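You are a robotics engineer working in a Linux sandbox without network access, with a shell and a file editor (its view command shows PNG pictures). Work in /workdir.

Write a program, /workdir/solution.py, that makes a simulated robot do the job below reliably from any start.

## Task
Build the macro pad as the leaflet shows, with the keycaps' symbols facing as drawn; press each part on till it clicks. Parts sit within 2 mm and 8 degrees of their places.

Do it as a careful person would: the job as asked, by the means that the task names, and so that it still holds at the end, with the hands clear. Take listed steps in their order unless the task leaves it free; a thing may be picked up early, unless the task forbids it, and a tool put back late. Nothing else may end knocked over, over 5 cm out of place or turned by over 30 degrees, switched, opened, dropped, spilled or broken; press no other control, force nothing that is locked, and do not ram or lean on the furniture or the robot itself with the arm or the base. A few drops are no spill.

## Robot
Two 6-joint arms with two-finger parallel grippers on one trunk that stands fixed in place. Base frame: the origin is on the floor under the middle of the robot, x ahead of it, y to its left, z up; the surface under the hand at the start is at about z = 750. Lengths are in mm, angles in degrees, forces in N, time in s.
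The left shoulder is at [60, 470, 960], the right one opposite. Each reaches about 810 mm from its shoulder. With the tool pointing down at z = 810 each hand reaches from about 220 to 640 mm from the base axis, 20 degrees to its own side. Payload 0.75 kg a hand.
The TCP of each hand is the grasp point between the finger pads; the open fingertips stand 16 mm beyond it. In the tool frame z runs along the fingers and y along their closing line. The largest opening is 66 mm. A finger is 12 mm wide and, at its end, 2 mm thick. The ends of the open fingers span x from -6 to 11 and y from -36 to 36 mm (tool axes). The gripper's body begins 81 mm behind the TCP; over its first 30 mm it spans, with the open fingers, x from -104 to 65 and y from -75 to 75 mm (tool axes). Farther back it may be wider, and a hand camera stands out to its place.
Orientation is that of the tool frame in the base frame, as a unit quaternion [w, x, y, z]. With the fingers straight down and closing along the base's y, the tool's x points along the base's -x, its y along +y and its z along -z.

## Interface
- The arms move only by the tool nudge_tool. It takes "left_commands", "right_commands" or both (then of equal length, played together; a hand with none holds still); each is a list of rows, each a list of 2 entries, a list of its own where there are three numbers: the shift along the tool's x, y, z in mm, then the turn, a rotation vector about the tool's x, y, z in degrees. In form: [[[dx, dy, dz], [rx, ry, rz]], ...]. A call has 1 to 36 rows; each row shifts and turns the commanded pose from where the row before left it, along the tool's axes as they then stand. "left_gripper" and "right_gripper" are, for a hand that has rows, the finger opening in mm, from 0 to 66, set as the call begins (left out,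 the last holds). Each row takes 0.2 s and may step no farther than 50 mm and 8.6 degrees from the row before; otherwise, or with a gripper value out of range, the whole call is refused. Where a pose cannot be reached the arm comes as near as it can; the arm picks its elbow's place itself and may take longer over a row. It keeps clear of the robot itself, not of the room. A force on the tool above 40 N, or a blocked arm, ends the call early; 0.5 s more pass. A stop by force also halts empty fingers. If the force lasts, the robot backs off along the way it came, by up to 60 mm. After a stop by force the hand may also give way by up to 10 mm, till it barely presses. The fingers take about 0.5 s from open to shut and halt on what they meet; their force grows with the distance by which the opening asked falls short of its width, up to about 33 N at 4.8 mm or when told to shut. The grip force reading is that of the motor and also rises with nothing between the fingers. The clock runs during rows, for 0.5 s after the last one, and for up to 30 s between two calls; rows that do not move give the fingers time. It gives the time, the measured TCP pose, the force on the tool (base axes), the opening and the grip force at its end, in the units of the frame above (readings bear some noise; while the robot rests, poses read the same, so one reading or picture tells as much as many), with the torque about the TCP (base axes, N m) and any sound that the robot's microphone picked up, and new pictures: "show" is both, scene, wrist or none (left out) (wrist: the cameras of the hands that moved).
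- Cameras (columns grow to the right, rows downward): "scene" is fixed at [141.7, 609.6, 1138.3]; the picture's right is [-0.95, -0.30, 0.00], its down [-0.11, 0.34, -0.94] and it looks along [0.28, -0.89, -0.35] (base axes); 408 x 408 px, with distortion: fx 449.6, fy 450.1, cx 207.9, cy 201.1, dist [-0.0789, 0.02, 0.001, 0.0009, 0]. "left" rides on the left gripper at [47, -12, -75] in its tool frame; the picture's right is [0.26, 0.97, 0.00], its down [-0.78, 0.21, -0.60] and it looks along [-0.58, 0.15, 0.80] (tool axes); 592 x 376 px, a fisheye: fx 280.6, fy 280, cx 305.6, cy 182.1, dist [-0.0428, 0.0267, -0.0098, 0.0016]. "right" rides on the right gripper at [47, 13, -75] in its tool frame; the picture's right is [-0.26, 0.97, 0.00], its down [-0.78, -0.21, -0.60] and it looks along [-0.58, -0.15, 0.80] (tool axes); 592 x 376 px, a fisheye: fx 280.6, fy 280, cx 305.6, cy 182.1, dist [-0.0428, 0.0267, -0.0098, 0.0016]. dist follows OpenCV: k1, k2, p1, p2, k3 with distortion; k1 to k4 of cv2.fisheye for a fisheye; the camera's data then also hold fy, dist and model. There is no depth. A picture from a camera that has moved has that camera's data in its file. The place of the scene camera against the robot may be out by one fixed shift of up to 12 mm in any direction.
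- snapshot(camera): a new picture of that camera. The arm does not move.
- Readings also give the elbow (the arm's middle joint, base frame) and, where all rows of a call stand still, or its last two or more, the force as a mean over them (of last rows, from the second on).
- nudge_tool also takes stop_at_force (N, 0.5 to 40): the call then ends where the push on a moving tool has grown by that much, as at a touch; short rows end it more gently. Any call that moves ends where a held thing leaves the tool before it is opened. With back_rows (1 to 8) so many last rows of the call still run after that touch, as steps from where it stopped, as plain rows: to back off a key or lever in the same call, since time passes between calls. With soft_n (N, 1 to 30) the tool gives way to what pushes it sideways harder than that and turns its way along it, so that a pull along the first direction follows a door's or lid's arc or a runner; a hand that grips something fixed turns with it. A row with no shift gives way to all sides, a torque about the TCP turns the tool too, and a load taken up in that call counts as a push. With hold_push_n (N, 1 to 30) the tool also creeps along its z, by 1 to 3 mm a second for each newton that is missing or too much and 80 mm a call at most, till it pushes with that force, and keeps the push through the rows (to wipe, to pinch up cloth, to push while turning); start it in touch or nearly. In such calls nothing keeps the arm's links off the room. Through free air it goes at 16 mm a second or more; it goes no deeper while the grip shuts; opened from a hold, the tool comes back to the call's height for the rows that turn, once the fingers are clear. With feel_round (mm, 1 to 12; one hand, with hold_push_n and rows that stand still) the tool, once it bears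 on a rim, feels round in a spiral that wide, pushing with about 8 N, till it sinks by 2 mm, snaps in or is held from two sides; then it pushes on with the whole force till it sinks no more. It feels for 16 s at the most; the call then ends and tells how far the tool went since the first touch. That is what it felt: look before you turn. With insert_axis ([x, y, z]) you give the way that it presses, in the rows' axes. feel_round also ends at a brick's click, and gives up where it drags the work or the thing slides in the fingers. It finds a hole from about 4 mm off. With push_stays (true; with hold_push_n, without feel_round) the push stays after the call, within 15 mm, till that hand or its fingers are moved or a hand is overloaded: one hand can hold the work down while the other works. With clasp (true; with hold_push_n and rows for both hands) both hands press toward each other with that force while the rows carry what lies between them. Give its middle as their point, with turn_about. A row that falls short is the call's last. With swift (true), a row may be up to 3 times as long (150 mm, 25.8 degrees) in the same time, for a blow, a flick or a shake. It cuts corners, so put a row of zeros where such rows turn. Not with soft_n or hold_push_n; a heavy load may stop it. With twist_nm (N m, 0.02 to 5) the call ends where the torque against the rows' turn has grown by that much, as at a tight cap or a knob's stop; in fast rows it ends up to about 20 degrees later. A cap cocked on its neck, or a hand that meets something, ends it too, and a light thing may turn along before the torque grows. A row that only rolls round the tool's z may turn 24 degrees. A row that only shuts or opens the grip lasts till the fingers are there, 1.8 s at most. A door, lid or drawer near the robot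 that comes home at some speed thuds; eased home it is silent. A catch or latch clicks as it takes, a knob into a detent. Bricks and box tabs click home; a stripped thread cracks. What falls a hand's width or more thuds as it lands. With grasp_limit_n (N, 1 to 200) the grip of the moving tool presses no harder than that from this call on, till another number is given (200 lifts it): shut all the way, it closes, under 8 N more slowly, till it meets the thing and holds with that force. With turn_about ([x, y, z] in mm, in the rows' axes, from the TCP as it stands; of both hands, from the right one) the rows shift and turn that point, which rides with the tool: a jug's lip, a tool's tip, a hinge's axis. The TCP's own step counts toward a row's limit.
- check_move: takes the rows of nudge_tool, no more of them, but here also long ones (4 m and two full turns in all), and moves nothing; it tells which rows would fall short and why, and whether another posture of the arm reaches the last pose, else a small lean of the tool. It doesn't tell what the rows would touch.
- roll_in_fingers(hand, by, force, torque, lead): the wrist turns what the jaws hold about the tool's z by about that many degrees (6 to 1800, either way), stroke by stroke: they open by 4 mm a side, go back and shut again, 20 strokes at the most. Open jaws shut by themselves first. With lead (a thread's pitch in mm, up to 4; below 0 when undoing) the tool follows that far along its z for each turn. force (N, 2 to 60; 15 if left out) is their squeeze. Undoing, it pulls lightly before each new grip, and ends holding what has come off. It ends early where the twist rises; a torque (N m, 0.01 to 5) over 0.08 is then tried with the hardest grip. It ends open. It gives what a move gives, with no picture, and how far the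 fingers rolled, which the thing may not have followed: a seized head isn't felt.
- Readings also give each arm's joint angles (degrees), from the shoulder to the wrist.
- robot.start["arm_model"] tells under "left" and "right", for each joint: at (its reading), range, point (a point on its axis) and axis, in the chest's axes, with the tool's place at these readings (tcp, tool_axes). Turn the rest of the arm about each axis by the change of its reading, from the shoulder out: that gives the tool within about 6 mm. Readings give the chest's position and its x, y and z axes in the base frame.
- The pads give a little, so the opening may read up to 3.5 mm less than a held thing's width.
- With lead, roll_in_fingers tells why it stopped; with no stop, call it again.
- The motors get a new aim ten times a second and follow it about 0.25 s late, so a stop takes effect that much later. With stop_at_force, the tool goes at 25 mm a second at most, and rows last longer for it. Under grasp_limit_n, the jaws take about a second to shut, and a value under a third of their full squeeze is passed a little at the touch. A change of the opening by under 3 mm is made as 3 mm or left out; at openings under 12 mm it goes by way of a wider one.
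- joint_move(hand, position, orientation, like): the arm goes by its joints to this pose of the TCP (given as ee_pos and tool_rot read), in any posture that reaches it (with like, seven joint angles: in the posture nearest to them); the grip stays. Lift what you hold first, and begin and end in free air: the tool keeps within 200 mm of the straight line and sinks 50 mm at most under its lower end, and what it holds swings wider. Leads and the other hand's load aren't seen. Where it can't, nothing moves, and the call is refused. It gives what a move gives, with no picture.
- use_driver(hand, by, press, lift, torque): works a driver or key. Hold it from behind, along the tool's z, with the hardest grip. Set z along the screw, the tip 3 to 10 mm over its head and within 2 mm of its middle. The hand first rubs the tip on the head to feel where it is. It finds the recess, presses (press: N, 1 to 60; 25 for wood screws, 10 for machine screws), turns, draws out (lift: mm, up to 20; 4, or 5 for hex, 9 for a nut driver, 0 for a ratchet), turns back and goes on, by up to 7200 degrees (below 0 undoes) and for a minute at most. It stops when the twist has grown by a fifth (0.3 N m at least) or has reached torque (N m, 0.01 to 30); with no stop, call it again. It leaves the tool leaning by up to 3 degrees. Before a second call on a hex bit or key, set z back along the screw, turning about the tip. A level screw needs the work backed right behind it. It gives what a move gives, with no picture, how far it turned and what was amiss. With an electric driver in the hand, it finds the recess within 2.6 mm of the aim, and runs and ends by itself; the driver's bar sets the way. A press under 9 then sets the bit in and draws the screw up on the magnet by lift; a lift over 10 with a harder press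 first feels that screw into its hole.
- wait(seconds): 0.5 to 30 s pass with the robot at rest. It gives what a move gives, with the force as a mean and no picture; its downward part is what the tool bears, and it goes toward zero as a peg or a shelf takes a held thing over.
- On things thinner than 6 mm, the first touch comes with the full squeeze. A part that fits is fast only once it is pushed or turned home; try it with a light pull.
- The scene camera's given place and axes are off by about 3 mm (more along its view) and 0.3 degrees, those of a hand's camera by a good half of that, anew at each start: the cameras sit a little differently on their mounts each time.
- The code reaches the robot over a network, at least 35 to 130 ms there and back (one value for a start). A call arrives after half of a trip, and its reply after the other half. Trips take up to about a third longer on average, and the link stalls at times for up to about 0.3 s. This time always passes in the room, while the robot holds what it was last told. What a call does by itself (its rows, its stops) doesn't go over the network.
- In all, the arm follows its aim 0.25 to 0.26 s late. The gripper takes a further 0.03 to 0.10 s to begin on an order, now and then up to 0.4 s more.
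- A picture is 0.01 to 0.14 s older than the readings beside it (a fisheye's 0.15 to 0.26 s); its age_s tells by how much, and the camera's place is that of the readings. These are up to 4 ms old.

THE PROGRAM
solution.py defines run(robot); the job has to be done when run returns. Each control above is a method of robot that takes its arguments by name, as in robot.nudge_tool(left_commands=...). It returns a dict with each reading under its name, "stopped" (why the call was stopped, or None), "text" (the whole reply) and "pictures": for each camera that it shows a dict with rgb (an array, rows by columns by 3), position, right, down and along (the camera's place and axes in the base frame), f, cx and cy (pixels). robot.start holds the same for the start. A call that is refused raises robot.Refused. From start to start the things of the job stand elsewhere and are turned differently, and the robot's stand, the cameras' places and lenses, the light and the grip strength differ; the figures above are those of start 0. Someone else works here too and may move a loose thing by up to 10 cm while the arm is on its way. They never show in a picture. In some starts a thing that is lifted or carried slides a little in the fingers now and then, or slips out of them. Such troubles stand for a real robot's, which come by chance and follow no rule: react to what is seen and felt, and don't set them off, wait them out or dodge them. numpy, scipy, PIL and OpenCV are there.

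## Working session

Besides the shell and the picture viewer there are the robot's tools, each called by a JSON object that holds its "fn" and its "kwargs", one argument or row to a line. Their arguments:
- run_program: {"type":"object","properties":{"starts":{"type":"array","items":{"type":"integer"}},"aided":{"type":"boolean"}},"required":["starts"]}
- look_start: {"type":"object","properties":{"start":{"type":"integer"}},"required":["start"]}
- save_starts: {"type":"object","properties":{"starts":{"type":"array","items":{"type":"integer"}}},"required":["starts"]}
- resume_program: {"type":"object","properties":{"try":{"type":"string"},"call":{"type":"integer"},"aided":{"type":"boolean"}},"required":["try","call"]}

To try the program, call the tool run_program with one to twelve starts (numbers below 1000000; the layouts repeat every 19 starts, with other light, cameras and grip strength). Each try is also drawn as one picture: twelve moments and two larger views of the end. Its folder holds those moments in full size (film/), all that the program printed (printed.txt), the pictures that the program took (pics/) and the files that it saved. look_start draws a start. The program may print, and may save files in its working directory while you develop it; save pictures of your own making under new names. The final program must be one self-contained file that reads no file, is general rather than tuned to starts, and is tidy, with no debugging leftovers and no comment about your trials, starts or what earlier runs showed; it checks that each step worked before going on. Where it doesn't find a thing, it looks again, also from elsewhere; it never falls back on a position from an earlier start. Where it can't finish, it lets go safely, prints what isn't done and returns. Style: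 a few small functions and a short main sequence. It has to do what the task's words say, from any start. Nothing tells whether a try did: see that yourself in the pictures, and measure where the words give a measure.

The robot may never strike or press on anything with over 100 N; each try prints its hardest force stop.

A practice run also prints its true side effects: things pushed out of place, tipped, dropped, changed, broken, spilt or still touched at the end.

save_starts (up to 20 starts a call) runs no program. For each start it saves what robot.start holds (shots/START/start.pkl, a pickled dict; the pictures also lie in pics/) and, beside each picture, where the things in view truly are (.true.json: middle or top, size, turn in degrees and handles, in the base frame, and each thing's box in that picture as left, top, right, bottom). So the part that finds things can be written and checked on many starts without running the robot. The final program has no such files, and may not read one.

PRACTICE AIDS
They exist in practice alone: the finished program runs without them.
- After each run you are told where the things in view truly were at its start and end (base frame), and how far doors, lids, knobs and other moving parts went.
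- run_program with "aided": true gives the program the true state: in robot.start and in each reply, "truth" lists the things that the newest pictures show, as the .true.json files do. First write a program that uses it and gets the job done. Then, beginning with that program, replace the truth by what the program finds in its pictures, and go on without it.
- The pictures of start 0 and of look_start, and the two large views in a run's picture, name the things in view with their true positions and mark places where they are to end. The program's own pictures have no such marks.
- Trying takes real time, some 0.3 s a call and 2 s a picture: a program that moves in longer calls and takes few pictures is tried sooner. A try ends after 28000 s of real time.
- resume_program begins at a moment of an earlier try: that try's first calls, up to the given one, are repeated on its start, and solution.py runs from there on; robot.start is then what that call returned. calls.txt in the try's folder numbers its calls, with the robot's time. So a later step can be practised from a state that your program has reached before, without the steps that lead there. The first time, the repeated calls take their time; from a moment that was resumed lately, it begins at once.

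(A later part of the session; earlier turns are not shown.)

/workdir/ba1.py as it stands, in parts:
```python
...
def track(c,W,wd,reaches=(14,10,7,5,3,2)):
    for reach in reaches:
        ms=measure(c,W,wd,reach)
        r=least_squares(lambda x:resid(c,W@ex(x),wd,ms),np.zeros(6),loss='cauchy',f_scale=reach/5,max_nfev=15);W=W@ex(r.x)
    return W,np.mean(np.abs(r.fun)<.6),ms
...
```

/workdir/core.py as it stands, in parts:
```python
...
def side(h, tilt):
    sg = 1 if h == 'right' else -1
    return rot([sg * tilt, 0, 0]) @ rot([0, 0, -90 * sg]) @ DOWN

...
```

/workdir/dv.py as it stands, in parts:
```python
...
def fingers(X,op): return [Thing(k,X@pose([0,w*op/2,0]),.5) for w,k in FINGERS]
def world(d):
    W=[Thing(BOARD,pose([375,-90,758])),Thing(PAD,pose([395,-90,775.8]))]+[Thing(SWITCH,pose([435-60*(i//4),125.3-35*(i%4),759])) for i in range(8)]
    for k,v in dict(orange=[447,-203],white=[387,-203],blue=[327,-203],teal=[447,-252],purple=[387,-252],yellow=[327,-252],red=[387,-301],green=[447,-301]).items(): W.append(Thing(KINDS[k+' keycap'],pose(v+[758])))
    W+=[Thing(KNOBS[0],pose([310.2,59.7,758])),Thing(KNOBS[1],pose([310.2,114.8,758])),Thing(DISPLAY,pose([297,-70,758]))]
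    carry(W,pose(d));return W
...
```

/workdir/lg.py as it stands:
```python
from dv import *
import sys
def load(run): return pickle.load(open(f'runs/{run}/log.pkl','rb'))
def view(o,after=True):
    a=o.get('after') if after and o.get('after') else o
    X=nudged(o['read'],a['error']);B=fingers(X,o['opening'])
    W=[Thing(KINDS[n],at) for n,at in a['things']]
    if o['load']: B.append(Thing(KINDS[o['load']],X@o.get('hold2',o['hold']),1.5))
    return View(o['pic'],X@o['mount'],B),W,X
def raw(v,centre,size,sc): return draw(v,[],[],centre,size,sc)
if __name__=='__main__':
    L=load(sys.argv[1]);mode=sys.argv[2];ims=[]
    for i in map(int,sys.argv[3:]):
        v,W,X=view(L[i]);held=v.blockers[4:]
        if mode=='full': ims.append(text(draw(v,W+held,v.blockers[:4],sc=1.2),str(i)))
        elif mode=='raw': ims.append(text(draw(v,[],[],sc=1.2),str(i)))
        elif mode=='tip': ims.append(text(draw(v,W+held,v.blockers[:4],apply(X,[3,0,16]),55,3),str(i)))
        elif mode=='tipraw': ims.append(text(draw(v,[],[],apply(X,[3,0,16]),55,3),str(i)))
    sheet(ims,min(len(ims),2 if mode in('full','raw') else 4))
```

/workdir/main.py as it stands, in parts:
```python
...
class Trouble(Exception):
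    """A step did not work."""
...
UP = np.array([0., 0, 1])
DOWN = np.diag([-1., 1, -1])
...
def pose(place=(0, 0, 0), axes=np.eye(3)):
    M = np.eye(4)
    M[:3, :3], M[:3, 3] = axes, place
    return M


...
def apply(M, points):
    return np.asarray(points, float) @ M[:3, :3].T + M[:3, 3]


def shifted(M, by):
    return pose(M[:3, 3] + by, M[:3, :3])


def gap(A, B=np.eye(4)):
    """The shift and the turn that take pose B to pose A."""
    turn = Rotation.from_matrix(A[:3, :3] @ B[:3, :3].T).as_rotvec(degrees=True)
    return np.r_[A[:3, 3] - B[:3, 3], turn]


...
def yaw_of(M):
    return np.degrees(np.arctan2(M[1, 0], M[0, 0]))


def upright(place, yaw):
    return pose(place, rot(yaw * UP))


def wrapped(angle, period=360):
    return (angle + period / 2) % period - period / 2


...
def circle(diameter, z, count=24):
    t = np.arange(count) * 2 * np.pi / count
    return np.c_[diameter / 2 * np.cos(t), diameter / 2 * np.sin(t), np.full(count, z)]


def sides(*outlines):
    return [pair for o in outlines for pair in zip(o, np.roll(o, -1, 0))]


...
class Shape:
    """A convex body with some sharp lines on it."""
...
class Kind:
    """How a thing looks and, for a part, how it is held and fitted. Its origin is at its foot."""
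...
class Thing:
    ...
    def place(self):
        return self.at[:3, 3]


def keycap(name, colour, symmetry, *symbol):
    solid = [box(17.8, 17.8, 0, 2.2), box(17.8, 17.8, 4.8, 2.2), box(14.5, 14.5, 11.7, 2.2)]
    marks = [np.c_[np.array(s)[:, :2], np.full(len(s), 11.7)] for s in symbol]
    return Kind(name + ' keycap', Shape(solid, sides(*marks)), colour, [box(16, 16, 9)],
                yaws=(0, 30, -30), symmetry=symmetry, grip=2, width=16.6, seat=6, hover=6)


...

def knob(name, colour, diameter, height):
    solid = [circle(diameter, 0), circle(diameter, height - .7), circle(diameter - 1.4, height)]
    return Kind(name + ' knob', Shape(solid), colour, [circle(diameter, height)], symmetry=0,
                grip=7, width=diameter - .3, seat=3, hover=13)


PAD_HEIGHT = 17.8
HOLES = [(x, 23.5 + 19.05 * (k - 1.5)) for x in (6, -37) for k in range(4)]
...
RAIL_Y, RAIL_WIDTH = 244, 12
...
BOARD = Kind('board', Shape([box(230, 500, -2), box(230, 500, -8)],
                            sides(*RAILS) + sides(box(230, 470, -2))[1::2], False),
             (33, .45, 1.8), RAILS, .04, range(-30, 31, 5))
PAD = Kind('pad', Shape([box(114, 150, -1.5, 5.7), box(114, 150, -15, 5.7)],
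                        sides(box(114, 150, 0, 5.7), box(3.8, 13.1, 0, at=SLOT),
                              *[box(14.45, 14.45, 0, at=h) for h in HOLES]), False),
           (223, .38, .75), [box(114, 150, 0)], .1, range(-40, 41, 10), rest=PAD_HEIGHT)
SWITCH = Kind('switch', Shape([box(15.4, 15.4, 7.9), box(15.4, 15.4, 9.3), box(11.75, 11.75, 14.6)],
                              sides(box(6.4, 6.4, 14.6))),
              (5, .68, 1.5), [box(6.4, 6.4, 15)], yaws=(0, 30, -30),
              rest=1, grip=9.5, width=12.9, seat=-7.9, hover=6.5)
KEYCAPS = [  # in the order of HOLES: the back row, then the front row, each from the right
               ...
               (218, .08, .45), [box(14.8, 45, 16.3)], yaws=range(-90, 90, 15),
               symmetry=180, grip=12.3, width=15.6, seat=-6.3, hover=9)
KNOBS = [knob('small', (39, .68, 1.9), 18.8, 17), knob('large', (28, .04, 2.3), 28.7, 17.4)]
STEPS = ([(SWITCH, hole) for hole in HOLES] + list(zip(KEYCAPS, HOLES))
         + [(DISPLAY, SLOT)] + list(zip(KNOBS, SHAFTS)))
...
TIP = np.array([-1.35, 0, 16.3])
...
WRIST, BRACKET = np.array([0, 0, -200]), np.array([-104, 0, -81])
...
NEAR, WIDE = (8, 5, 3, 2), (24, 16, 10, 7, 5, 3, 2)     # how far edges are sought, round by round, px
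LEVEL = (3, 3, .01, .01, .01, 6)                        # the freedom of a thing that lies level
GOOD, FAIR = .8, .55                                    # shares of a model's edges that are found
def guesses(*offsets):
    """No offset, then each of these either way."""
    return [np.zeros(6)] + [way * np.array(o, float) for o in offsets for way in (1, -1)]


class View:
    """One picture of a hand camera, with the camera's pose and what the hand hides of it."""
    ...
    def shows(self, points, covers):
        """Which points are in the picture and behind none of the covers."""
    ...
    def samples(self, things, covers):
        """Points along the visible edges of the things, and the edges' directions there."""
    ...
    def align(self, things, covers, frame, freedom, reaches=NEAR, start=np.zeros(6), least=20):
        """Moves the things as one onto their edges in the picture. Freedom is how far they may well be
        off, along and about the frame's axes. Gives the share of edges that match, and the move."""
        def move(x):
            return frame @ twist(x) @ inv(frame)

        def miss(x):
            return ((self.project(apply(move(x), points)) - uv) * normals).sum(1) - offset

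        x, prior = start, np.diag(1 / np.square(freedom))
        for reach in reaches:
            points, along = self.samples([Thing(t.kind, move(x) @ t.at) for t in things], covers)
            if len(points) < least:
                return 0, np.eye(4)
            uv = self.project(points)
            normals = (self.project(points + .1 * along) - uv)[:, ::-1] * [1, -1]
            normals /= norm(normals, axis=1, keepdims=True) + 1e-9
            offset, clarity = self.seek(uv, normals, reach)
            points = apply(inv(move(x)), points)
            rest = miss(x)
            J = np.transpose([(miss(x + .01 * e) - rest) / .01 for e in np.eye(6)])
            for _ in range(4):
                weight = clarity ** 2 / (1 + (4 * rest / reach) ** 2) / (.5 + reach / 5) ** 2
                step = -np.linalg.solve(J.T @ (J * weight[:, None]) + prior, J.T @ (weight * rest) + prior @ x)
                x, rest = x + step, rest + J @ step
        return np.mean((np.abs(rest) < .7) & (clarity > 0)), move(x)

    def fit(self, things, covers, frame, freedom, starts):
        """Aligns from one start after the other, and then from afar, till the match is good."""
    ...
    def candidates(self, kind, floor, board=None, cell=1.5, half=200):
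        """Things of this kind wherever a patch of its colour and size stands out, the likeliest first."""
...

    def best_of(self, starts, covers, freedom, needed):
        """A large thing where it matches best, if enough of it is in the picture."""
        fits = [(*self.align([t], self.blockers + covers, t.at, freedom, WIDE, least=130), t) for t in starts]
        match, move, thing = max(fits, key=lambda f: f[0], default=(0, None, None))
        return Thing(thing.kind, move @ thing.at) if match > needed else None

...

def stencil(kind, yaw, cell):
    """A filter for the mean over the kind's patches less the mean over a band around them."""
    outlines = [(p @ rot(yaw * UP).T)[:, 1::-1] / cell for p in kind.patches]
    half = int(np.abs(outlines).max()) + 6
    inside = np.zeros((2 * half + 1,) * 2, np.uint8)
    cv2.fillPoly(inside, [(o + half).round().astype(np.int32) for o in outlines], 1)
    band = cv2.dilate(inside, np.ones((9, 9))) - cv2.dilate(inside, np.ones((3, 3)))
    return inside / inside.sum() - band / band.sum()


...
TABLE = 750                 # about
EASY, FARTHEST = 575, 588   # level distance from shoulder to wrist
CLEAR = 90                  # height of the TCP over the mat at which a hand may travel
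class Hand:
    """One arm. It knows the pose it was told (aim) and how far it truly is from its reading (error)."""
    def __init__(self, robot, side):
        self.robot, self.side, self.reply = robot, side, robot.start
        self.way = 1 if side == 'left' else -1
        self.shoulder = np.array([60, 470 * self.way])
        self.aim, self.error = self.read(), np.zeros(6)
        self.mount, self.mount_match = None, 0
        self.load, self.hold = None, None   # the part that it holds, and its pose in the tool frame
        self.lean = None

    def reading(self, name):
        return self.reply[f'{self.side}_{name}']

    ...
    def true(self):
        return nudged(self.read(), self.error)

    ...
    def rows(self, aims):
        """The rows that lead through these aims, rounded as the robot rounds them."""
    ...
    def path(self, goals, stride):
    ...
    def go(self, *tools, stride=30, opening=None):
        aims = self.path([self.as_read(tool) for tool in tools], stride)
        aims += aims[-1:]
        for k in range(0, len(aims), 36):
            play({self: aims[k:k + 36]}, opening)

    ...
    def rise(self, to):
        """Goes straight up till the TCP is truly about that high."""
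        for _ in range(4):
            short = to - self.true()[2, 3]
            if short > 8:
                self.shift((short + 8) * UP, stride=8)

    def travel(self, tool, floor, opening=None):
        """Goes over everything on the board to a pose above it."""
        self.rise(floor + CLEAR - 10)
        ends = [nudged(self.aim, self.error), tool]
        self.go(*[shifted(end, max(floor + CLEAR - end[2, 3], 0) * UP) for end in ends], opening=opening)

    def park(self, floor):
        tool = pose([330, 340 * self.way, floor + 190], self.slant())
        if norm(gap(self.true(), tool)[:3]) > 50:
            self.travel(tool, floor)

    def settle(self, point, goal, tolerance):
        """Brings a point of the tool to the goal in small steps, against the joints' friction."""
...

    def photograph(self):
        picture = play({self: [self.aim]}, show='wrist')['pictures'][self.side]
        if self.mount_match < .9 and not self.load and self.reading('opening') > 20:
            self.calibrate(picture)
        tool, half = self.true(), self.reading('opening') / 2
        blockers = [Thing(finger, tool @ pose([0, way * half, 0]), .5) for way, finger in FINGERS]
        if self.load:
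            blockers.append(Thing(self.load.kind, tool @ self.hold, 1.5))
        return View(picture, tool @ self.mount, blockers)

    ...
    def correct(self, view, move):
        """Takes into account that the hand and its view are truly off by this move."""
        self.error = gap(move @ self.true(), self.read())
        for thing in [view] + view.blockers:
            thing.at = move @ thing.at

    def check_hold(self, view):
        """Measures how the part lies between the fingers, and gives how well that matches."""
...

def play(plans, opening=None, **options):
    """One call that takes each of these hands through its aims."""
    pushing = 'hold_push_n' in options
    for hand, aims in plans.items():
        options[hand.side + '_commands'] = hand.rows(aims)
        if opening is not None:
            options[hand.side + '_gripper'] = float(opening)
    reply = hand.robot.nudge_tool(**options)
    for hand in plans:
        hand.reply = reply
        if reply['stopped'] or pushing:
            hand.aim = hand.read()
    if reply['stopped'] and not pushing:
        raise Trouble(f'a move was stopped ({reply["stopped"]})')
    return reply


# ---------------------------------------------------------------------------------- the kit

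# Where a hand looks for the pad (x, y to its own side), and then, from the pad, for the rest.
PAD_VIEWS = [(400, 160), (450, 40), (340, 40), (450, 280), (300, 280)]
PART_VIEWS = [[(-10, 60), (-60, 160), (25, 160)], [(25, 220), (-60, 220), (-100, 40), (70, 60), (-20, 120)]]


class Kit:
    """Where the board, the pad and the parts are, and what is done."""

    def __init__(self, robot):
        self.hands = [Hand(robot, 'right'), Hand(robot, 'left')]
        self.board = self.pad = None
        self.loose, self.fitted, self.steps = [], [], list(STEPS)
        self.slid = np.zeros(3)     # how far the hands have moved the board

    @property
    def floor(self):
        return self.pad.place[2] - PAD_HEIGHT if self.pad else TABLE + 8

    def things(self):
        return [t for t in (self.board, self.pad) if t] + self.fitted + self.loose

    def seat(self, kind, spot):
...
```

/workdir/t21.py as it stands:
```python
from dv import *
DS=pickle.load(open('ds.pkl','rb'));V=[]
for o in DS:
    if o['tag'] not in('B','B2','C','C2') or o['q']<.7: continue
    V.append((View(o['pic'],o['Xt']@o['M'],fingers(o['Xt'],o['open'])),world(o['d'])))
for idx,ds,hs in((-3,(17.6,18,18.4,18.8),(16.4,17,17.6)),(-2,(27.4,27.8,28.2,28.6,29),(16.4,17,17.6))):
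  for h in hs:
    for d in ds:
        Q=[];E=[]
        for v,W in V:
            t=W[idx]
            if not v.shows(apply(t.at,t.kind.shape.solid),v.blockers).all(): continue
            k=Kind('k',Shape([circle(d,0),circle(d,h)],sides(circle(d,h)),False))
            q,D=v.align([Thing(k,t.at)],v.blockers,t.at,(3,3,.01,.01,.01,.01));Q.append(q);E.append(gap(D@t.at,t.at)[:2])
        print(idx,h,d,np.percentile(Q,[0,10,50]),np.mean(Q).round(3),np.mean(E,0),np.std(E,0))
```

```bash
cd /workdir && sed -i 's/for idx,ds,hs in.*/for idx,ds,hs in((-3,(18.8,19,19.2),(15.2,15.6,16)),(-2,(28.8,29,29.2),(15.2,15.6,16))):/' t21.py && python t21.py; python - <<'EOF'
import json,glob
seen={}
for f in glob.glob('/workdir/shots/*/pics/*.true.json'):
    for t in json.load(open(f)):
        if isinstance(t,dict): seen.setdefault(t['name'],t)
for k,t in seen.items(): print(k,{a:b for a,b in t.items() if a not in('name','box')})
EOF
```

```text
-3 15.2 18.8 [0.38 0.67 0.96] 0.855 [-0.09  0.21] [0.18 0.25]
-3 15.2 19 [0.71 0.83 1.  ] 0.94 [-0.1   0.18] [0.17 0.25]
-3 15.2 19.2 [0.88 0.92 1.  ] 0.98 [-0.11  0.18] [0.16 0.26]
-3 15.6 18.8 [0.46 0.71 1.  ] 0.877 [0.03 0.2 ] [0.18 0.19]
-3 15.6 19 [0.67 0.88 1.  ] 0.946 [0.02 0.18] [0.16 0.17]
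-3 15.6 19.2 [0.88 0.92 1.  ] 0.982 [0.02 0.18] [0.16 0.17]
-3 16 18.8 [0.58 0.79 1.  ] 0.907 [0.16 0.2 ] [0.18 0.23]
-3 16 19 [0.79 0.83 1.  ] 0.95 [0.15 0.19] [0.17 0.21]
-3 16 19.2 [0.92 0.92 1.  ] 0.984 [0.16 0.19] [0.17 0.2 ]
-2 15.2 28.8 [0.65 0.71 0.94] 0.894 [-0.1   0.06] [0.15 0.3 ]
-2 15.2 29 [0.75 0.82 0.98] 0.943 [-0.12  0.09] [0.13 0.3 ]
-2 15.2 29.2 [0.82 0.88 1.  ] 0.971 [-0.14  0.11] [0.11 0.31]
-2 15.6 28.8 [0.67 0.79 0.94] 0.909 [ 0.03 -0.06] [0.14 0.21]
-2 15.6 29 [0.75 0.85 1.  ] 0.954 [ 0.01 -0.03] [0.12 0.2 ]
-2 15.6 29.2 [0.82 0.92 1.  ] 0.978 [-0.   -0.01] [0.11 0.19]
-2 16 28.8 [0.68 0.79 0.96] 0.927 [ 0.16 -0.17] [0.15 0.19]
-2 16 29 [0.75 0.87 1.  ] 0.963 [ 0.15 -0.15] [0.14 0.17]
-2 16 29.2 [0.82 0.95 1.  ] 0.982 [ 0.14 -0.13] [0.13 0.16]
```

```bash
cd /workdir && cp main.py main_v1.py && python - <<'EOF'
s=open('main.py').read()
def rep(a,b,n=1):
    global s
    assert s.count(a)>=1,a
    s=s.replace(a,b)
rep("""def knob(name, colour, diameter, height):
    solid = [circle(diameter, 0), circle(diameter, height - .7), circle(diameter - 1.4, height)]
    return Kind(name + ' knob', Shape(solid), colour, [circle(diameter, height)], symmetry=0,
                grip=7, width=diameter - .3, seat=3, hover=13)
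""","""def knob(name, colour, diameter):
    top = circle(diameter, 15.7, 32)
    return Kind(name + ' knob', Shape([circle(diameter, 0), top], sides(top), False), colour, [top],
                symmetry=0, grip=6, width=diameter - .4, seat=3, hover=13)
""")
rep("knob('small', (39, .68, 1.9), 18.8, 17), knob('large', (28, .04, 2.3), 28.7, 17.4)","knob('small', (39, .68, 1.9), 19.2), knob('large', (28, .04, 2.3), 29.2)")
rep("rest=1, grip=9.5,","rest=1, grip=11,")
rep("grip=12.3, width=15.6","grip=11.5, width=15.6")
rep("STEPS = ([(SWITCH, hole) for hole in HOLES]","STEPS = ([(SWITCH, hole) for hole in HOLES[3::-1] + HOLES[:3:-1]]")
rep("""def keycap(name""","""def moved(things, move):
    return [Thing(t.kind, move @ t.at) for t in things]


def carry(things, move):
    for thing in things:
        thing.at = move @ thing.at


def keycap(name""")
rep("self.samples([Thing(t.kind, move(x) @ t.at) for t in things], covers)","self.samples(moved(things, move(x)), covers)")
a=s.index("    def best_of(self");b=s.index("def stencil(")
s=s[:a]+'''    def best_of(self, group, places, covers, freedom, needed):
        """The pose of a large thing that matches best, if enough of it is in the picture."""
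        best = needed, None
        for at in places:
            trial = moved(group, at @ inv(group[0].at))
            match, move = self.align(trial, self.blockers + covers, at, freedom, WIDE, least=130)
            best = (match, move @ at) if match > best[0] else best
        return best[1]


'''+s[b:]
rep("""        self.load, self.hold = None, None   # the part that it holds, and its pose in the tool frame
        self.lean = None
""","""        self.load, self.hold = None, None   # the part that it holds, and its pose in the tool frame
        self.lean, self.clicked = None, False
""")
rep("""        for thing in [view] + view.blockers:
            thing.at = move @ thing.at
""","""        carry([view] + view.blockers, move)
""")
rep("""    def photograph(self):""","""    def bear_down(self, force):
        \"\"\"Goes straight down till the push has grown by that much.\"\"\"
        for _ in range(3):
            if play({self: self.path([shifted(self.aim, -24 * UP)], 2)}, stop_at_force=force)['stopped']:
                break

    def photograph(self):""")
a=s.index("def play(");
s=s[:a]+'''def play(plans, opening=None, **options):
    """One call that takes each of these hands through its aims."""
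    touching = 'hold_push_n' in options or 'stop_at_force' in options
    for hand, aims in plans.items():
        options[hand.side + '_commands'] = hand.rows(aims)
        if opening is not None:
            options[hand.side + '_gripper'] = float(opening)
    reply = hand.robot.nudge_tool(**options)
    for hand in plans:
        hand.reply = reply
        hand.clicked |= 'snap' in reply['text']
        if reply['stopped']:
            hand.aim = hand.read()
    if reply['stopped'] and not touching:
        raise Trouble(f'a move was stopped ({reply["stopped"]})')
    return reply


# ---------------------------------------------------------------------------------- the kit

# Where a hand looks for the pad (x, y to its own side), and then, from the pad, for the rest.
PAD_VIEWS = [(400, 160), (450, 40), (340, 40), (450, 280), (300, 280)]
PART_VIEWS = [[(-10, 60), (-60, 160), (25, 160)], [(25, 220), (-60, 220), (-100, 40), (70, 60), (-20, 120)]]


class Kit:
    """Where the board, the pad and the parts are, and what is done."""

    def __init__(self, robot):
        self.hands = [Hand(robot, 'right'), Hand(robot, 'left')]
        self.pad, self.board = Thing(PAD, pose((TABLE + 8 + PAD_HEIGHT) * UP)), None
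        self.loose, self.fitted, self.steps = [], [], list(STEPS)
        self.slid = np.zeros(3)     # how far the hands have moved the board

    @property
    def floor(self):
        return self.pad.place[2] - PAD_HEIGHT

    @property
    def built(self):
        return [self.pad] + self.fitted

    @property
    def things(self):
        return self.built + self.loose + ([self.board] if self.board else [])

    def seat(self, kind, spot):
        return self.pad.at @ pose([*spot, kind.seat])

    def needed(self):
        """The kinds of the parts that should still lie about."""
        kinds = [kind for kind, _ in self.steps]
        return kinds[1:] if any(hand.load for hand in self.hands) else kinds

    def missing(self):
        kinds = self.needed()
        for part in self.loose:
            kinds.remove(part.kind)
        return kinds

    def visit(self, hand, tool, opening=None):
        """Takes one hand to a pose over the board, with the other one out of its way."""
        for other in self.hands:
            if other is not hand:
                other.park(self.floor)
        hand.travel(tool, self.floor, None if hand.load else opening)

    def look_from(self, hand, place):
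        """A picture from this place, or from as near to it as the arm reaches."""
        tool = pose(place, hand.slant())
        inward = np.r_[hand.shoulder - apply(tool, WRIST)[:2], 0]
        self.visit(hand, shifted(tool, inward * max(1 - EASY / norm(inward), 0)), 55)
        return hand.photograph()

    def register(self, hand, view, things, turn):
        """Corrects the hand's pose by these things in its picture, if they match."""
        frame = pose(apply(hand.true(), 30 * UP))
        match, move = view.fit(things, view.blockers, frame, [4, 4, 3] + [turn] * 3, guesses())
        if match > FAIR:
            hand.correct(view, inv(move))
        return match > FAIR

    def look(self, hand, group):
        """Measures where a group of things lies against the hand."""
        view, first = hand.photograph(), group[0]
        if first is self.board:
            self.register(hand, view, self.things, 3)
        else:
            self.register(hand, view, self.built + self.loose, .6)
        covers = view.blockers + [t for t in self.things if t not in group]
        starts = guesses([3, 0, 0, 0, 0, 0], [0, 3, 0, 0, 0, 0])
        match, move = view.fit(group, covers, first.at, (3, 3, 1, .01, .01, 6), starts)
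        if match < FAIR:
            raise Trouble(f'the {first.kind.name} is not where it was')
        level = pose((first.place - apply(move, first.place)) * UP)
        hand.correct(view, level)
        carry(group, level @ move)
        return view

    def survey(self):
        """Finds the pad, the board and all parts that are still to be fitted."""
        self.board, self.loose = None, []
        self.find_pad()
        tracks, sightings, sure = [], [], False
        for views in PART_VIEWS:
            for hand, (x, y) in itertools.product(self.hands, views):
                first = not any(h is hand for h, _, _ in tracks)
                if first or views is PART_VIEWS[0] or not sure:
                    view = self.look_from(hand, apply(self.pad.at, [x, y * hand.way, 115]))
                    if self.anchor(hand, view) if first else self.register(hand, view, self.things, 1.5):
                        tracks.append((hand, hand.true(), hand.read()))
                        sightings += self.sight(view)
                        sure = self.choose(sightings)
        if not self.board or len({hand for hand, _, _ in tracks}) < 2:
            raise Trouble('the board was not found')
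        self.square_up(tracks)

    def pad_in(self, view):
        places = [t.at for t in view.candidates(PAD, self.floor)[:10]]
        return view.best_of(self.built, places, [], (10, 10, 10, 4, 4, 6), GOOD)

    def find_pad(self):
        for (x, y), hand in itertools.product(PAD_VIEWS, self.hands):
            at = self.pad_in(self.look_from(hand, [x, y * hand.way, TABLE + 215]))
            if at is not None:
                return carry(self.built, upright([*at[:2, 3], self.pad.place[2]], yaw_of(at)) @ inv(self.pad.at))
        raise Trouble('the pad was not found')

    def anchor(self, hand, view):
        """Ties a hand whose error is not known yet to the pad, if that is in the picture."""
        at = self.pad_in(view)
        if at is not None:
            hand.correct(view, self.pad.at @ inv(at))
        return at is not None

    def find_board(self, view):
        """A rail alone leaves open where along it the board lies, so several places are tried."""
        rough = [t for t in view.candidates(BOARD, self.floor)
                 if (np.abs(apply(inv(t.at), self.pad.place)[:2]) < [130, 200]).all()]
        places = [t.at @ pose([x, 0, 0]) for t in rough[:3] for x in range(-60, 61, 20)]
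        at = view.best_of(rough[:1], places, self.built, (10, 10, .01, .01, .01, 4), .92)
        return None if at is None else Thing(BOARD, at)

    def sight(self, view):
        """All in this picture that may be a part, each with its match."""
        self.board = self.board or self.find_board(view)
        sightings = []
        for kind in dict.fromkeys(self.needed() if self.board else ()):
            for part in list(filter(self.on_mat, view.candidates(kind, self.floor, self.board)))[:30]:
                match, move = view.align([part], view.blockers + self.built, part.at, LEVEL, least=30)
                carry([part], move)
                if match > FAIR and view.shows(apply(part.at, kind.shape.solid), view.blockers).mean() > .9:
                    sightings.append((match, part))
        return sightings

    def choose(self, sightings):
        """Takes the best sightings for the parts, and tells whether all are found beyond doubt."""
        self.loose, worst = [], 0
        for match, part in sorted(sightings, key=lambda s: -s[0]):
            if part.kind in self.missing() and all(norm(t.place - part.place) > 13 for t in self.loose):
                self.loose.append(part)
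                worst = match
        return self.board and not self.missing() and (worst > .72 or not self.loose)

    def on_mat(self, part):
        on_board, on_pad = (np.abs(apply(inv(t.at), part.place)[:2]) for t in (self.board, self.pad))
        return (on_board < [115, 238]).all() and (on_pad > [62, 80]).any()

    def square_up(self, tracks):
        """Turns and shifts all that was found so that, on the whole, the hands are where they read."""
        true, read = (np.array([track[k][:3, 3] for track in tracks]) for k in (1, 2))
        a, b = ((p - p.mean(0)) @ [1, 1j, 0] for p in (true, read))
        move = upright(read.mean(0), np.angle(np.vdot(a, b), deg=True)) @ pose(-true.mean(0))
        carry(self.things, move)
        for hand, true, read in tracks:
            hand.error = gap(move @ true, read)


# ----------------------------------------------------------------------------------- the job

PAST = 3


def tool_for(kind, at, slant):
    """The tool's pose that holds a part at this pose, with the lower corner of the tips past its middle."""
    past = slant[:, 0] * [1, 1, 0]
    return at @ pose(kind.grip * UP + PAST * past / norm(past) - slant @ TIP, slant)


def squared(kit, part):
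    """Of the poses in which the part is the same, the one that is turned least against the pad."""
    turn = yaw_of(inv(kit.pad.at) @ part.at)
    return part.at @ upright(0, (wrapped(turn, part.kind.symmetry) if part.kind.symmetry else 0) - turn)


def grasps(kit, part, spot, shifts=0):
    """Each way to move the part to its seat, as (stretch of the arm, hand, slant)."""
    kind = part.kind
    for hand in kit.hands:
        for slant in [hand.slant()] if kind.symmetry else [hand.slant(32, swing) for swing in (0, 20)]:
            take, put = (tool_for(kind, at, slant) for at in (squared(kit, part), kit.seat(kind, spot)))
            bracket = apply(inv(kit.pad.at) @ take, BRACKET)
            if (np.abs(bracket[:2]) > [75, 95]).any() or bracket[2] > 30:
                yield np.maximum(hand.stretch(take, shifts), hand.stretch(put, shifts)), hand, slant


def pairs(kit):
    """The steps that are left, each with a loose part for it."""
    parts = sorted(kit.loose, key=lambda part: -norm(part.place - kit.pad.place))
    for kind, spot in kit.steps:
        part = next((p for p in parts if p.kind is kind), None)
        if part:
            parts.remove(part)
            yield part, spot


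def bring_within_reach(kit):
    """Slides the board no farther than it takes for the arms to reach every part and its seat."""
    shifts = np.vstack([[0, 0], np.mgrid[-70:-9:5, -90:91:5].reshape(2, -1).T - kit.slid[:2]])
    worst = np.zeros(len(shifts))
    for part, spot in pairs(kit):
        worst = np.maximum(worst, np.min([g[0] for g in grasps(kit, part, spot, shifts)] or [worst], axis=0))
    best = np.argmin(norm(shifts, axis=1) + 10 * (worst - EASY).clip(0))
    if worst[0] > max(worst[best], EASY) + 7:
        slide_board(kit, np.r_[shifts[best], 0])


def straddle_rail(kit, hand):
    """Brings the open fingers round a free stretch of the rail on the hand's side."""
    def room(spot):
        return min([norm(t.place - spot[:3, 3]) - t.kind.shape.radius for t in kit.loose] + [40])

    spot = max((kit.board.at @ pose([x, RAIL_Y * hand.way, 5]) for x in range(-70, 11, 5)), key=room)
    tool = spot @ pose(-DOWN @ TIP, DOWN)
    hand.travel(tool, kit.floor, RAIL_WIDTH + 16)
    kit.look(hand, [kit.board])
    hand.go(shifted(tool, 25 * UP), stride=10)
    kit.look(hand, [kit.board])
    hand.settle(TIP, spot[:3, 3], (3, 1, 1.5))


def drag(hands, by):
    """Moves the hands level and together, though they trail their aims. Gives how far they came."""
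    starts = np.array([hand.read()[:3, 3] for hand in hands])
    for _ in range(5):
        done = ([hand.read()[:3, 3] for hand in hands] - starts) * [1, 1, 0]
        count = int(norm(by - done, axis=1).max() / 4 + .5)
        if count:
            play({hand: [shifted(hand.aim, way * (k + 1) / count) for k in range(count)]
                  for hand, way in zip(hands, by - done)})
    play({hand: [pose(hand.aim[:3, 3] + (hand.read() - hand.aim)[:3, 3] * [k, k, 0], hand.aim[:3, :3])
                 for k in (.25, .5, .75, 1)] for hand in hands})
    return ([hand.read()[:3, 3] for hand in hands] - starts).mean(0) * [1, 1, 0]


def slide_board(kit, by):
    """Takes the board by both rails and slides it over the table."""
    errors = [hand.error for hand in kit.hands]
    try:
        for hand in kit.hands:
            straddle_rail(kit, hand)
        play({hand: [hand.aim] * 3 for hand in kit.hands}, 0)
        if any(abs(hand.reading('opening') - RAIL_WIDTH) > 4 for hand in kit.hands):
            raise Trouble('a rail of the board was missed')
        done = drag(kit.hands, by)
        carry(kit.things, pose(done))
        kit.slid += done
    finally:
        play({hand: [hand.aim] * 3 for hand in kit.hands}, RAIL_WIDTH + 16)
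        for hand, error in zip(kit.hands, errors):
            hand.rise(kit.floor + CLEAR)
            hand.error = error


def close_in(kit, hand, part, slant, higher):
    """Brings the open fingers round the part."""
    def tool(height):
        return shifted(tool_for(part.kind, squared(kit, part), slant), height * UP)

    hand.go(tool(14), stride=10)
    for _ in range(4):
        kit.look(hand, [part])
        goal, tolerance = apply(tool(higher), TIP), np.array([.35, 1, .8])
        if (np.abs(goal - apply(hand.true(), TIP)) < 1.3 * tolerance).all():
            break
        hand.settle(TIP, goal, tolerance)


def pick(kit, part, spot):
    """Takes the part with the hand that reaches it and its seat best, and gives that hand."""
    kind = part.kind
    stretch, hand, slant = min(grasps(kit, part, spot), key=lambda g: g[0], default=(np.inf, None, None))
    if stretch > FARTHEST:
        raise Trouble(f'the {kind.name} is out of reach')
    kit.visit(hand, tool_for(kind, squared(kit, part), slant), kind.width + 11)
    kit.look(hand, [part])
    higher = 0
    for _ in range(3):
        close_in(kit, hand, part, slant, higher)
        hand.hold = inv(hand.true()) @ squared(kit, part)
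        hand.hold[1, 3] = 0
        hand.grip(0)
        wider = hand.reading('opening') - kind.width
        if abs(wider) < .8:
            kit.loose.remove(part)
            hand.load, hand.lean, hand.clicked = part, slant, False
            return hand
        hand.grip(kind.width + 11)
        higher += np.sign(wider)
    raise Trouble(f'the {kind.name} was not gripped')


def bring_over(kit, hand, at, hover, group):
    """Brings the held part just over that pose, looking at the things of the group on the way."""
    def tool(height):
        axes = at()[:3, :3] @ hand.lean
        return pose(at()[:3, 3] + (height + 2) * UP - axes @ apply(hand.hold, 2 * UP), axes)

    def look():
        if hand.check_hold(kit.look(hand, group)) < FAIR:
            raise Trouble(f'the {hand.load.kind.name} does not lie right in the fingers')

    kit.visit(hand, tool(0))
    look()
    hand.go(tool(hover + 10), stride=10)
    for _ in range(4):
        look()
        foot = apply(hand.hold, 2 * UP)
        goal, tolerance = apply(tool(hover), foot), np.array([.5, .5, 1.2])
        if (np.abs(goal - apply(hand.true(), foot)) < 1.5 * tolerance).all():
            break
        hand.settle(foot, goal, tolerance)


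def press_home(kit, hand, spot):
    """Presses the held part on till it clicks, and lets go of it."""
    kind = hand.load.kind
    bring_over(kit, hand, lambda: kit.seat(kind, spot), kind.hover, kit.built)
    down = (-UP @ hand.aim[:3, :3]).tolist()
    reply = play({hand: [hand.aim] * 3}, hold_push_n=24, feel_round=3, insert_axis=down)
    height = (hand.true() @ hand.hold - kit.seat(kind, spot))[2, 3]
    if not hand.clicked or not reply['stopped']:
        hand.bear_down(20 if height < kind.hover - 2.5 and not hand.clicked else 1)
    if hand.clicked:
        kit.fitted.append(Thing(kind, kit.seat(kind, spot)))
        kit.steps.pop(0)
        hand.load = None
        hand.grip(kind.width + 10)
    hand.rise(kit.floor + CLEAR - 10)
    if hand.load:
        raise Trouble(f'the {kind.name} did not click')


def put_back(kit, hand):
    """Sets the held part down where it was taken."""
    part = hand.load
    tool = pose(part.place, part.at[:3, :3] @ hand.lean)
    tool = shifted(tool, part.place - (tool @ hand.hold)[:3, 3])
    kit.visit(hand, tool)
    hand.go(shifted(tool, 12 * UP), stride=10)
    hand.settle(hand.hold[:3, 3], part.place + 2 * UP, (2, 2, 1.5))
    hand.bear_down(6)
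    hand.load = None
    hand.grip(part.kind.width + 11)
    hand.rise(kit.floor + CLEAR - 10)


def do_step(kit):
    kind, spot = kit.steps[0]
    hand = next((h for h in kit.hands if h.load), None)
    if not hand:
        if not any(part.kind is kind for part in kit.loose):
            raise Trouble(f'the {kind.name} was not found')
        bring_within_reach(kit)
        hand = pick(kit, *next(pairs(kit)))
    press_home(kit, hand, spot)


def recover(kit, failures):
    """Finds everything anew. A part that has failed twice in this grip is set down first."""
    for hand in kit.hands:
        hand.grip(0 if hand.load else None)
        if hand.load and hand.reading('opening') < hand.load.kind.width - 5:
            hand.load = None
        hand.rise(kit.floor + CLEAR - 10)
        if hand.load and failures % 2 == 0:
            put_back(kit, hand)
    kit.survey()


def persist(kit, action, tries):
    """Does the action, looking round anew after each mishap. Tells whether it got done."""
    for failures in range(tries):
        try:
            if failures:
                recover(kit, failures)
            action(kit)
            return True
        except (Trouble, kit.hands[0].robot.Refused) as trouble:
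            print('Trouble:', trouble)
    return False


def slide_back(kit):
    if norm(kit.slid) > 15:
        slide_board(kit, -kit.slid - [4, 0, 0])


def clear_hands(kit):
    for hand in kit.hands:
        if hand.load:
            put_back(kit, hand)
        hand.park(kit.floor)


def run(robot):
    kit = Kit(robot)
    if persist(kit, Kit.survey, 2):
        while kit.steps and persist(kit, do_step, 6):
            pass
        persist(kit, clear_hands, 2)
        persist(kit, slide_back, 3)
    persist(kit, clear_hands, 2)
    left = ', '.join(kind.name for kind, _ in kit.steps)
    print(f'Not fitted: {left}.' if left else 'The macro pad is built.')
'''
open('main.py','w').write(s)
EOF
cat > dev.py <<'EOF'


# ================================================================= DEV APPENDIX
import pickle as _pk, time as _tm, os as _os, builtins as _bi, random as _rd, traceback as _tb
np.set_printoptions(suppress=True, precision=2, linewidth=220)
cv2.setNumThreads(1)
_LOG = []; _F = []
def print(*a):
    if not _F: _F.append(open('dev.txt', 'w'))
    _bi.print(*a, file=_F[0], flush=True)
    if str(a[0]).startswith(('Trouble', 'Not fitted', 'The macro')): _bi.print(*a, f'(step {len(_S["kit"].fitted)})')
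def _near(reply, p, name=None):
    T = [t for t in reply.get('truth') or [] if name is None or name in t['name']]
    if not T: return ''
    t = min(T, key=lambda t: norm(np.array(t['centre']) - p))
    return f"{t['name']} {t['centre']} yaw {t['yaw']} tilt {t['tilt']}"
def _wrap(owner, name, after=None, before=None):
    f = getattr(owner, name) if not isinstance(owner, dict) else owner[name]
    def g(*a, **k):
        if before: before(*a, **k)
        r = f(*a, **k)
        if after: after(r, *a, **k)
        return r
    if isinstance(owner, dict): owner[name] = g
    else: setattr(owner, name, g)
_S = dict(fit=0, shifts=0, calls=0)
def _fit(r, *a, **k): _S['fit'] = r[0]; _S.setdefault('fits', []).append(round(float(r[0]), 2))
_wrap(View, 'fit', _fit)
def _photo(v, h):
    v.hand = h; _S['fits'] = []
    pic = dict(h.reply['pictures'][h.side]); pic['rgb'] = cv2.imencode('.png', pic['rgb'])[1]
    _LOG.append(dict(h=h.side, n=_S['calls'], pic=pic, read=h.read(), error=h.error.copy(), mount=h.mount, opening=h.reading('opening'),
                     load=h.load and h.load.kind.name, hold=None if h.hold is None else h.hold.copy(), clock=h.reply['clock'], truth=h.reply.get('truth'),
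                     things=[(t.kind.name, t.at.copy()) for t in _S['kit'].things], fitted=len(_S['kit'].fitted)))
_wrap(Hand, 'photograph', _photo)
_wrap(Kit, '__init__', lambda r, k, robot: _S.update(kit=k))
_wrap(Hand, 'calibrate', lambda r, h, p: print('  mount', h.side, round(h.mount_match, 2)))
_look0 = Kit.look
def _look(kit, h, group):
    try: return _look0(kit, h, group)
    finally:
        _LOG[-1]['after'] = dict(error=h.error.copy(), things=[(t.kind.name, t.at.copy()) for t in kit.things])
        print(f'  look#{len(_LOG)-1} c{_S["calls"]} t={h.reply["clock"]:.0f}', _S['fits'], 'err', h.error.round(1), group[0].kind.name, group[0].place.round(1), round(yaw_of(group[0].at), 1), 'tip', (apply(h.true(), TIP) - group[0].place).round(1) if not h.load else '')
Kit.look = _look
def _rel(h): return gap(inv(_S['kit'].seat(*_S['kit'].steps[0])) @ h.true() @ h.hold @ pose(2 * UP)).round(1) - [0, 0, 2, 0, 0, 0]
def _hold(q, h, v):
    _LOG[-1]['hold2'] = h.hold.copy(); P = h.true() @ h.hold
    print('     hold', round(q, 2), _rel(h), 'tip', apply(inv(h.hold), TIP).round(1), 'open', h.reading('opening'), _near(h.reply, P[:3, 3] + 8 * UP))
_wrap(Hand, 'check_hold', _hold)
_wrap(Hand, 'shift', lambda *a, **k: _S.update(shifts=_S['shifts'] + 1))
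_wrap(Hand, 'settle', lambda r, h, p, g, t: print('     settle', _S['shifts'], (g - apply(h.true(), p)).round(2), 'lag', gap(h.aim, h.read())[:3].round(1)), lambda *a: _S.update(shifts=0))
def _sight(r, k, v):
    _LOG[-1]['after'] = dict(error=v.hand.error.copy(), things=[(t.kind.name, t.at.copy()) for t in k.things])
    print(f'  sight#{len(_LOG)-1} c{_S["calls"]}', v.hand.side, _S['fits'], 'board', k.board is not None, 'seen', len(r), 'missing before', len(k.missing()), v.hand.error.round(1))
_wrap(Kit, 'sight', _sight)
def _survey(r, k):
    print('SURVEY', [(t.kind.name[:7], *t.place[:2].round().astype(int).tolist(), round(yaw_of(t.at))) for t in [k.pad, k.board] + k.loose], 'floor', round(k.floor, 1), [h.error.round(1) for h in k.hands], 'MISSING', [x.name for x in k.missing()])
_wrap(Kit, 'survey', _survey)
_play0 = play
def play(plans, opening=None, **k):
    _S['calls'] += 1; h = list(plans)[0]; t0 = h.reply['clock']
    reply = _play0(plans, opening, **k)
    for l in reply['text'].split('\n'):
        if not l.startswith(('left_', 'right_', 'clock', 'chest', 'left joints', 'right joints', 'stops so far')) and l.strip() and '.png' not in l: print('   TEXT', l[:200])
    if ('hold_push_n' in k or 'stop_at_force' in k) and h.load:
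        print('  PUSH', f'c{_S["calls"]}', h.load.kind.name, k.get('stop_at_force', 'feel'), _rel(h), h.reading('contact_force'), h.reading('opening'), 'dt', round(reply['clock'] - t0, 1), 'clicked', h.clicked)
    if len(plans) > 1: print('  BOTH', [(h.reading('ee_pos'), h.reading('contact_force'), h.reading('opening')) for h in plans])
    return reply
_grip0 = Hand.grip
def _grip(h, opening):
    z = h.read()[:3, 3]
    if opening == 0 and _S.get('slow') and not h.load:
        play({h: [h.aim] * 5}, 0, grasp_limit_n=6); play({h: [h.aim] * 2}, 0, grasp_limit_n=200)
    else: _grip0(h, opening)
    if opening == 0: print('  GRIP', h.side, h.reading('opening'), h.reading('finger_force'), 'moved', (h.read()[:3, 3] - z).round(1), _S.get('par'), 'tip', apply(inv(h.hold), TIP).round(2), _near(h.reply, (h.true() @ h.hold)[:3, 3] + 8 * UP))
Hand.grip = _grip
def _before_pick(kit, part, spot):
    _vary(part)
    print('=====', len(kit.fitted), part.kind.name, np.round(spot, 1), f'c{_S["calls"]}', sorted((round(float(g[0])), g[1].side) for g in grasps(kit, part, spot)))
_wrap(globals(), 'pick', None, _before_pick)
_wrap(globals(), 'put_back', None, lambda *a: print('PUT BACK'))
_wrap(globals(), 'slide_board', lambda r, kit, by: print('SLID', kit.slid), lambda kit, by: print('SLIDE', by))
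def _start(): return int(_os.getcwd().split('start')[-1])
def _vary(part): pass
def _setup(): pass
_run = run
def run(robot):
    t = _tm.process_time(); _setup()
    try: _run(robot)
    except Exception: print(_tb.format_exc()); raise
    finally:
        _pk.dump(_LOG, open('log.pkl', 'wb')); print('cpu', round(_tm.process_time() - t))
EOF
cat > var.py <<'EOF'
def _vary(part):
    global PAST
    PAST = 3; _S['slow'] = _rd.random() < .5
    if part.kind is SWITCH: SWITCH.grip = _rd.choice([10.5, 11.5]); PAST = _rd.choice([3, 4.5])
    elif 'keycap' in part.kind.name: PAST = _rd.choice([1.5, 3])
    _S['par'] = (part.kind.grip, PAST, 'slow' if _S['slow'] else 'fast')
def _setup():
    if _start() % 2: STEPS[:] = STEPS[16:] + STEPS[:16]
_persist0 = persist
def persist(kit, action, tries):
    ok = _persist0(kit, action, min(tries, 3))
    if not ok and action is do_step and _S.setdefault('skips', 0) < 2:
        _S['skips'] += 1; print('SKIP'); _persist0(kit, clear_hands, 1)
        kind, spot = kit.steps[0]; kit.steps[:] = [s for s in kit.steps if s[1] != spot or (kind is not SWITCH and s[0] is not kind)]
        return _persist0(kit, Kit.survey, 1)
    return ok
EOF
sed -i "s/def load(run): return pickle.load(open(f'runs\/{run}\/log.pkl','rb'))/def load(run): return pickle.load(open(f'runs\/{run}\/log.pkl','rb'))\ndef pic(o): p=dict(o['pic']);p['rgb']=cv2.imdecode(p['rgb'],1) if p['rgb'].ndim<3 else p['rgb'];return p/; s/View(o\['pic'\]/View(pic(o)/" lg.py
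cat main.py dev.py var.py > solution.py; python -c "import solution"; cat > t13.py <<'EOF'
from dv import *
DS=pickle.load(open('ds.pkl','rb'))
class R: start={f'{h}_{k}':v for h in('left','right') for k,v in(('ee_pos',[0,0,0]),('tool_rot',[1,0,0,0]))}
for run in sorted({o['run'] for o in DS}):
    k=Kit(R);S=[]
    for o in DS:
        if o['run']!=run or o['tag'] not in('B','C','C2') or o['q']<.7: continue
        v=View(o['pic'],o['Xt']@o['M'],fingers(o['Xt'],o['open']));W=world(o['d']);k.pad.at=W[1].at
        p=k.pad_in(v);S+=k.sight(v);sure=k.choose(S)
    bad=[];M={id(p):q for q,p in S}
    for p in k.loose:
        n=min(W[2:],key=lambda n:norm(n.place-p.place));e=norm(n.place-p.place)
        if e>1.2 or n.kind is not p.kind or (p.kind.symmetry and abs(yaw_of(p.at))>3): bad.append((p.kind.name,n.kind.name,round(e,1),round(yaw_of(p.at))))
    false=[(round(float(q),2),p.kind.name[:6]) for q,p in S if min(norm(n.place-p.place) for n in W if n.kind is p.kind)>6]
    print(run,bool(sure),[x.name for x in k.missing()],bad,[(round(float(M[id(p)]),2),p.kind.name[:6]) for p in k.loose[-3:]],'false',sorted(false)[-4:])
EOF
python t13.py
```

```text
024_start0 False ['switch', 'green keycap'] [] [(0.93, 'orange'), (0.83, 'white '), (0.76, 'displa')] false [(0.59, 'white '), (0.6, 'white ')]
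024_start1 False ['switch', 'green keycap', 'display'] [] [(0.78, 'teal k'), (0.78, 'white '), (0.77, 'orange')] false [(0.59, 'small ')]
024_start13 False ['switch'] [('display', 'display', np.float64(2.8), 0)] [(0.79, 'white '), (0.76, 'displa'), (0.72, 'orange')] false [(0.55, 'red ke'), (0.61, 'red ke')]
024_start15 False ['green keycap'] [] [(0.84, 'white '), (0.77, 'displa'), (0.76, 'orange')] false [(0.57, 'switch')]
024_start16 False ['green keycap'] [('display', 'display', np.float64(3.7), 0)] [(0.81, 'orange'), (0.79, 'white '), (0.62, 'displa')] false [(0.56, 'white ')]
024_start18 False ['green keycap'] [] [(0.85, 'yellow'), (0.8, 'orange'), (0.77, 'displa')] false [(0.58, 'switch')]
024_start3 False ['switch', 'orange keycap'] [] [(0.9, 'yellow'), (0.81, 'displa'), (0.75, 'white ')] false [(0.55, 'red ke'), (0.56, 'switch'), (0.61, 'switch')]
024_start6 False ['green keycap', 'display'] [] [(0.8, 'white '), (0.74, 'orange'), (0.7, 'teal k')] false [(0.58, 'white '), (0.59, 'small '), (0.59, 'small '), (0.61, 'switch')]
```

```bash
cd /workdir && python - <<'EOF'
s=open('main.py').read()
s=s.replace("tool = pose(part.place, part.at[:3, :3] @ hand.lean)","tool = pose(part.place, squared(kit, part)[:3, :3] @ hand.lean)")
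open('main.py','w').write(s)
EOF
cat main.py dev.py var.py > solution.py; python -m pyflakes solution.py 2>&1 | head
```

```text
python3.13: No module named pyflakes
```

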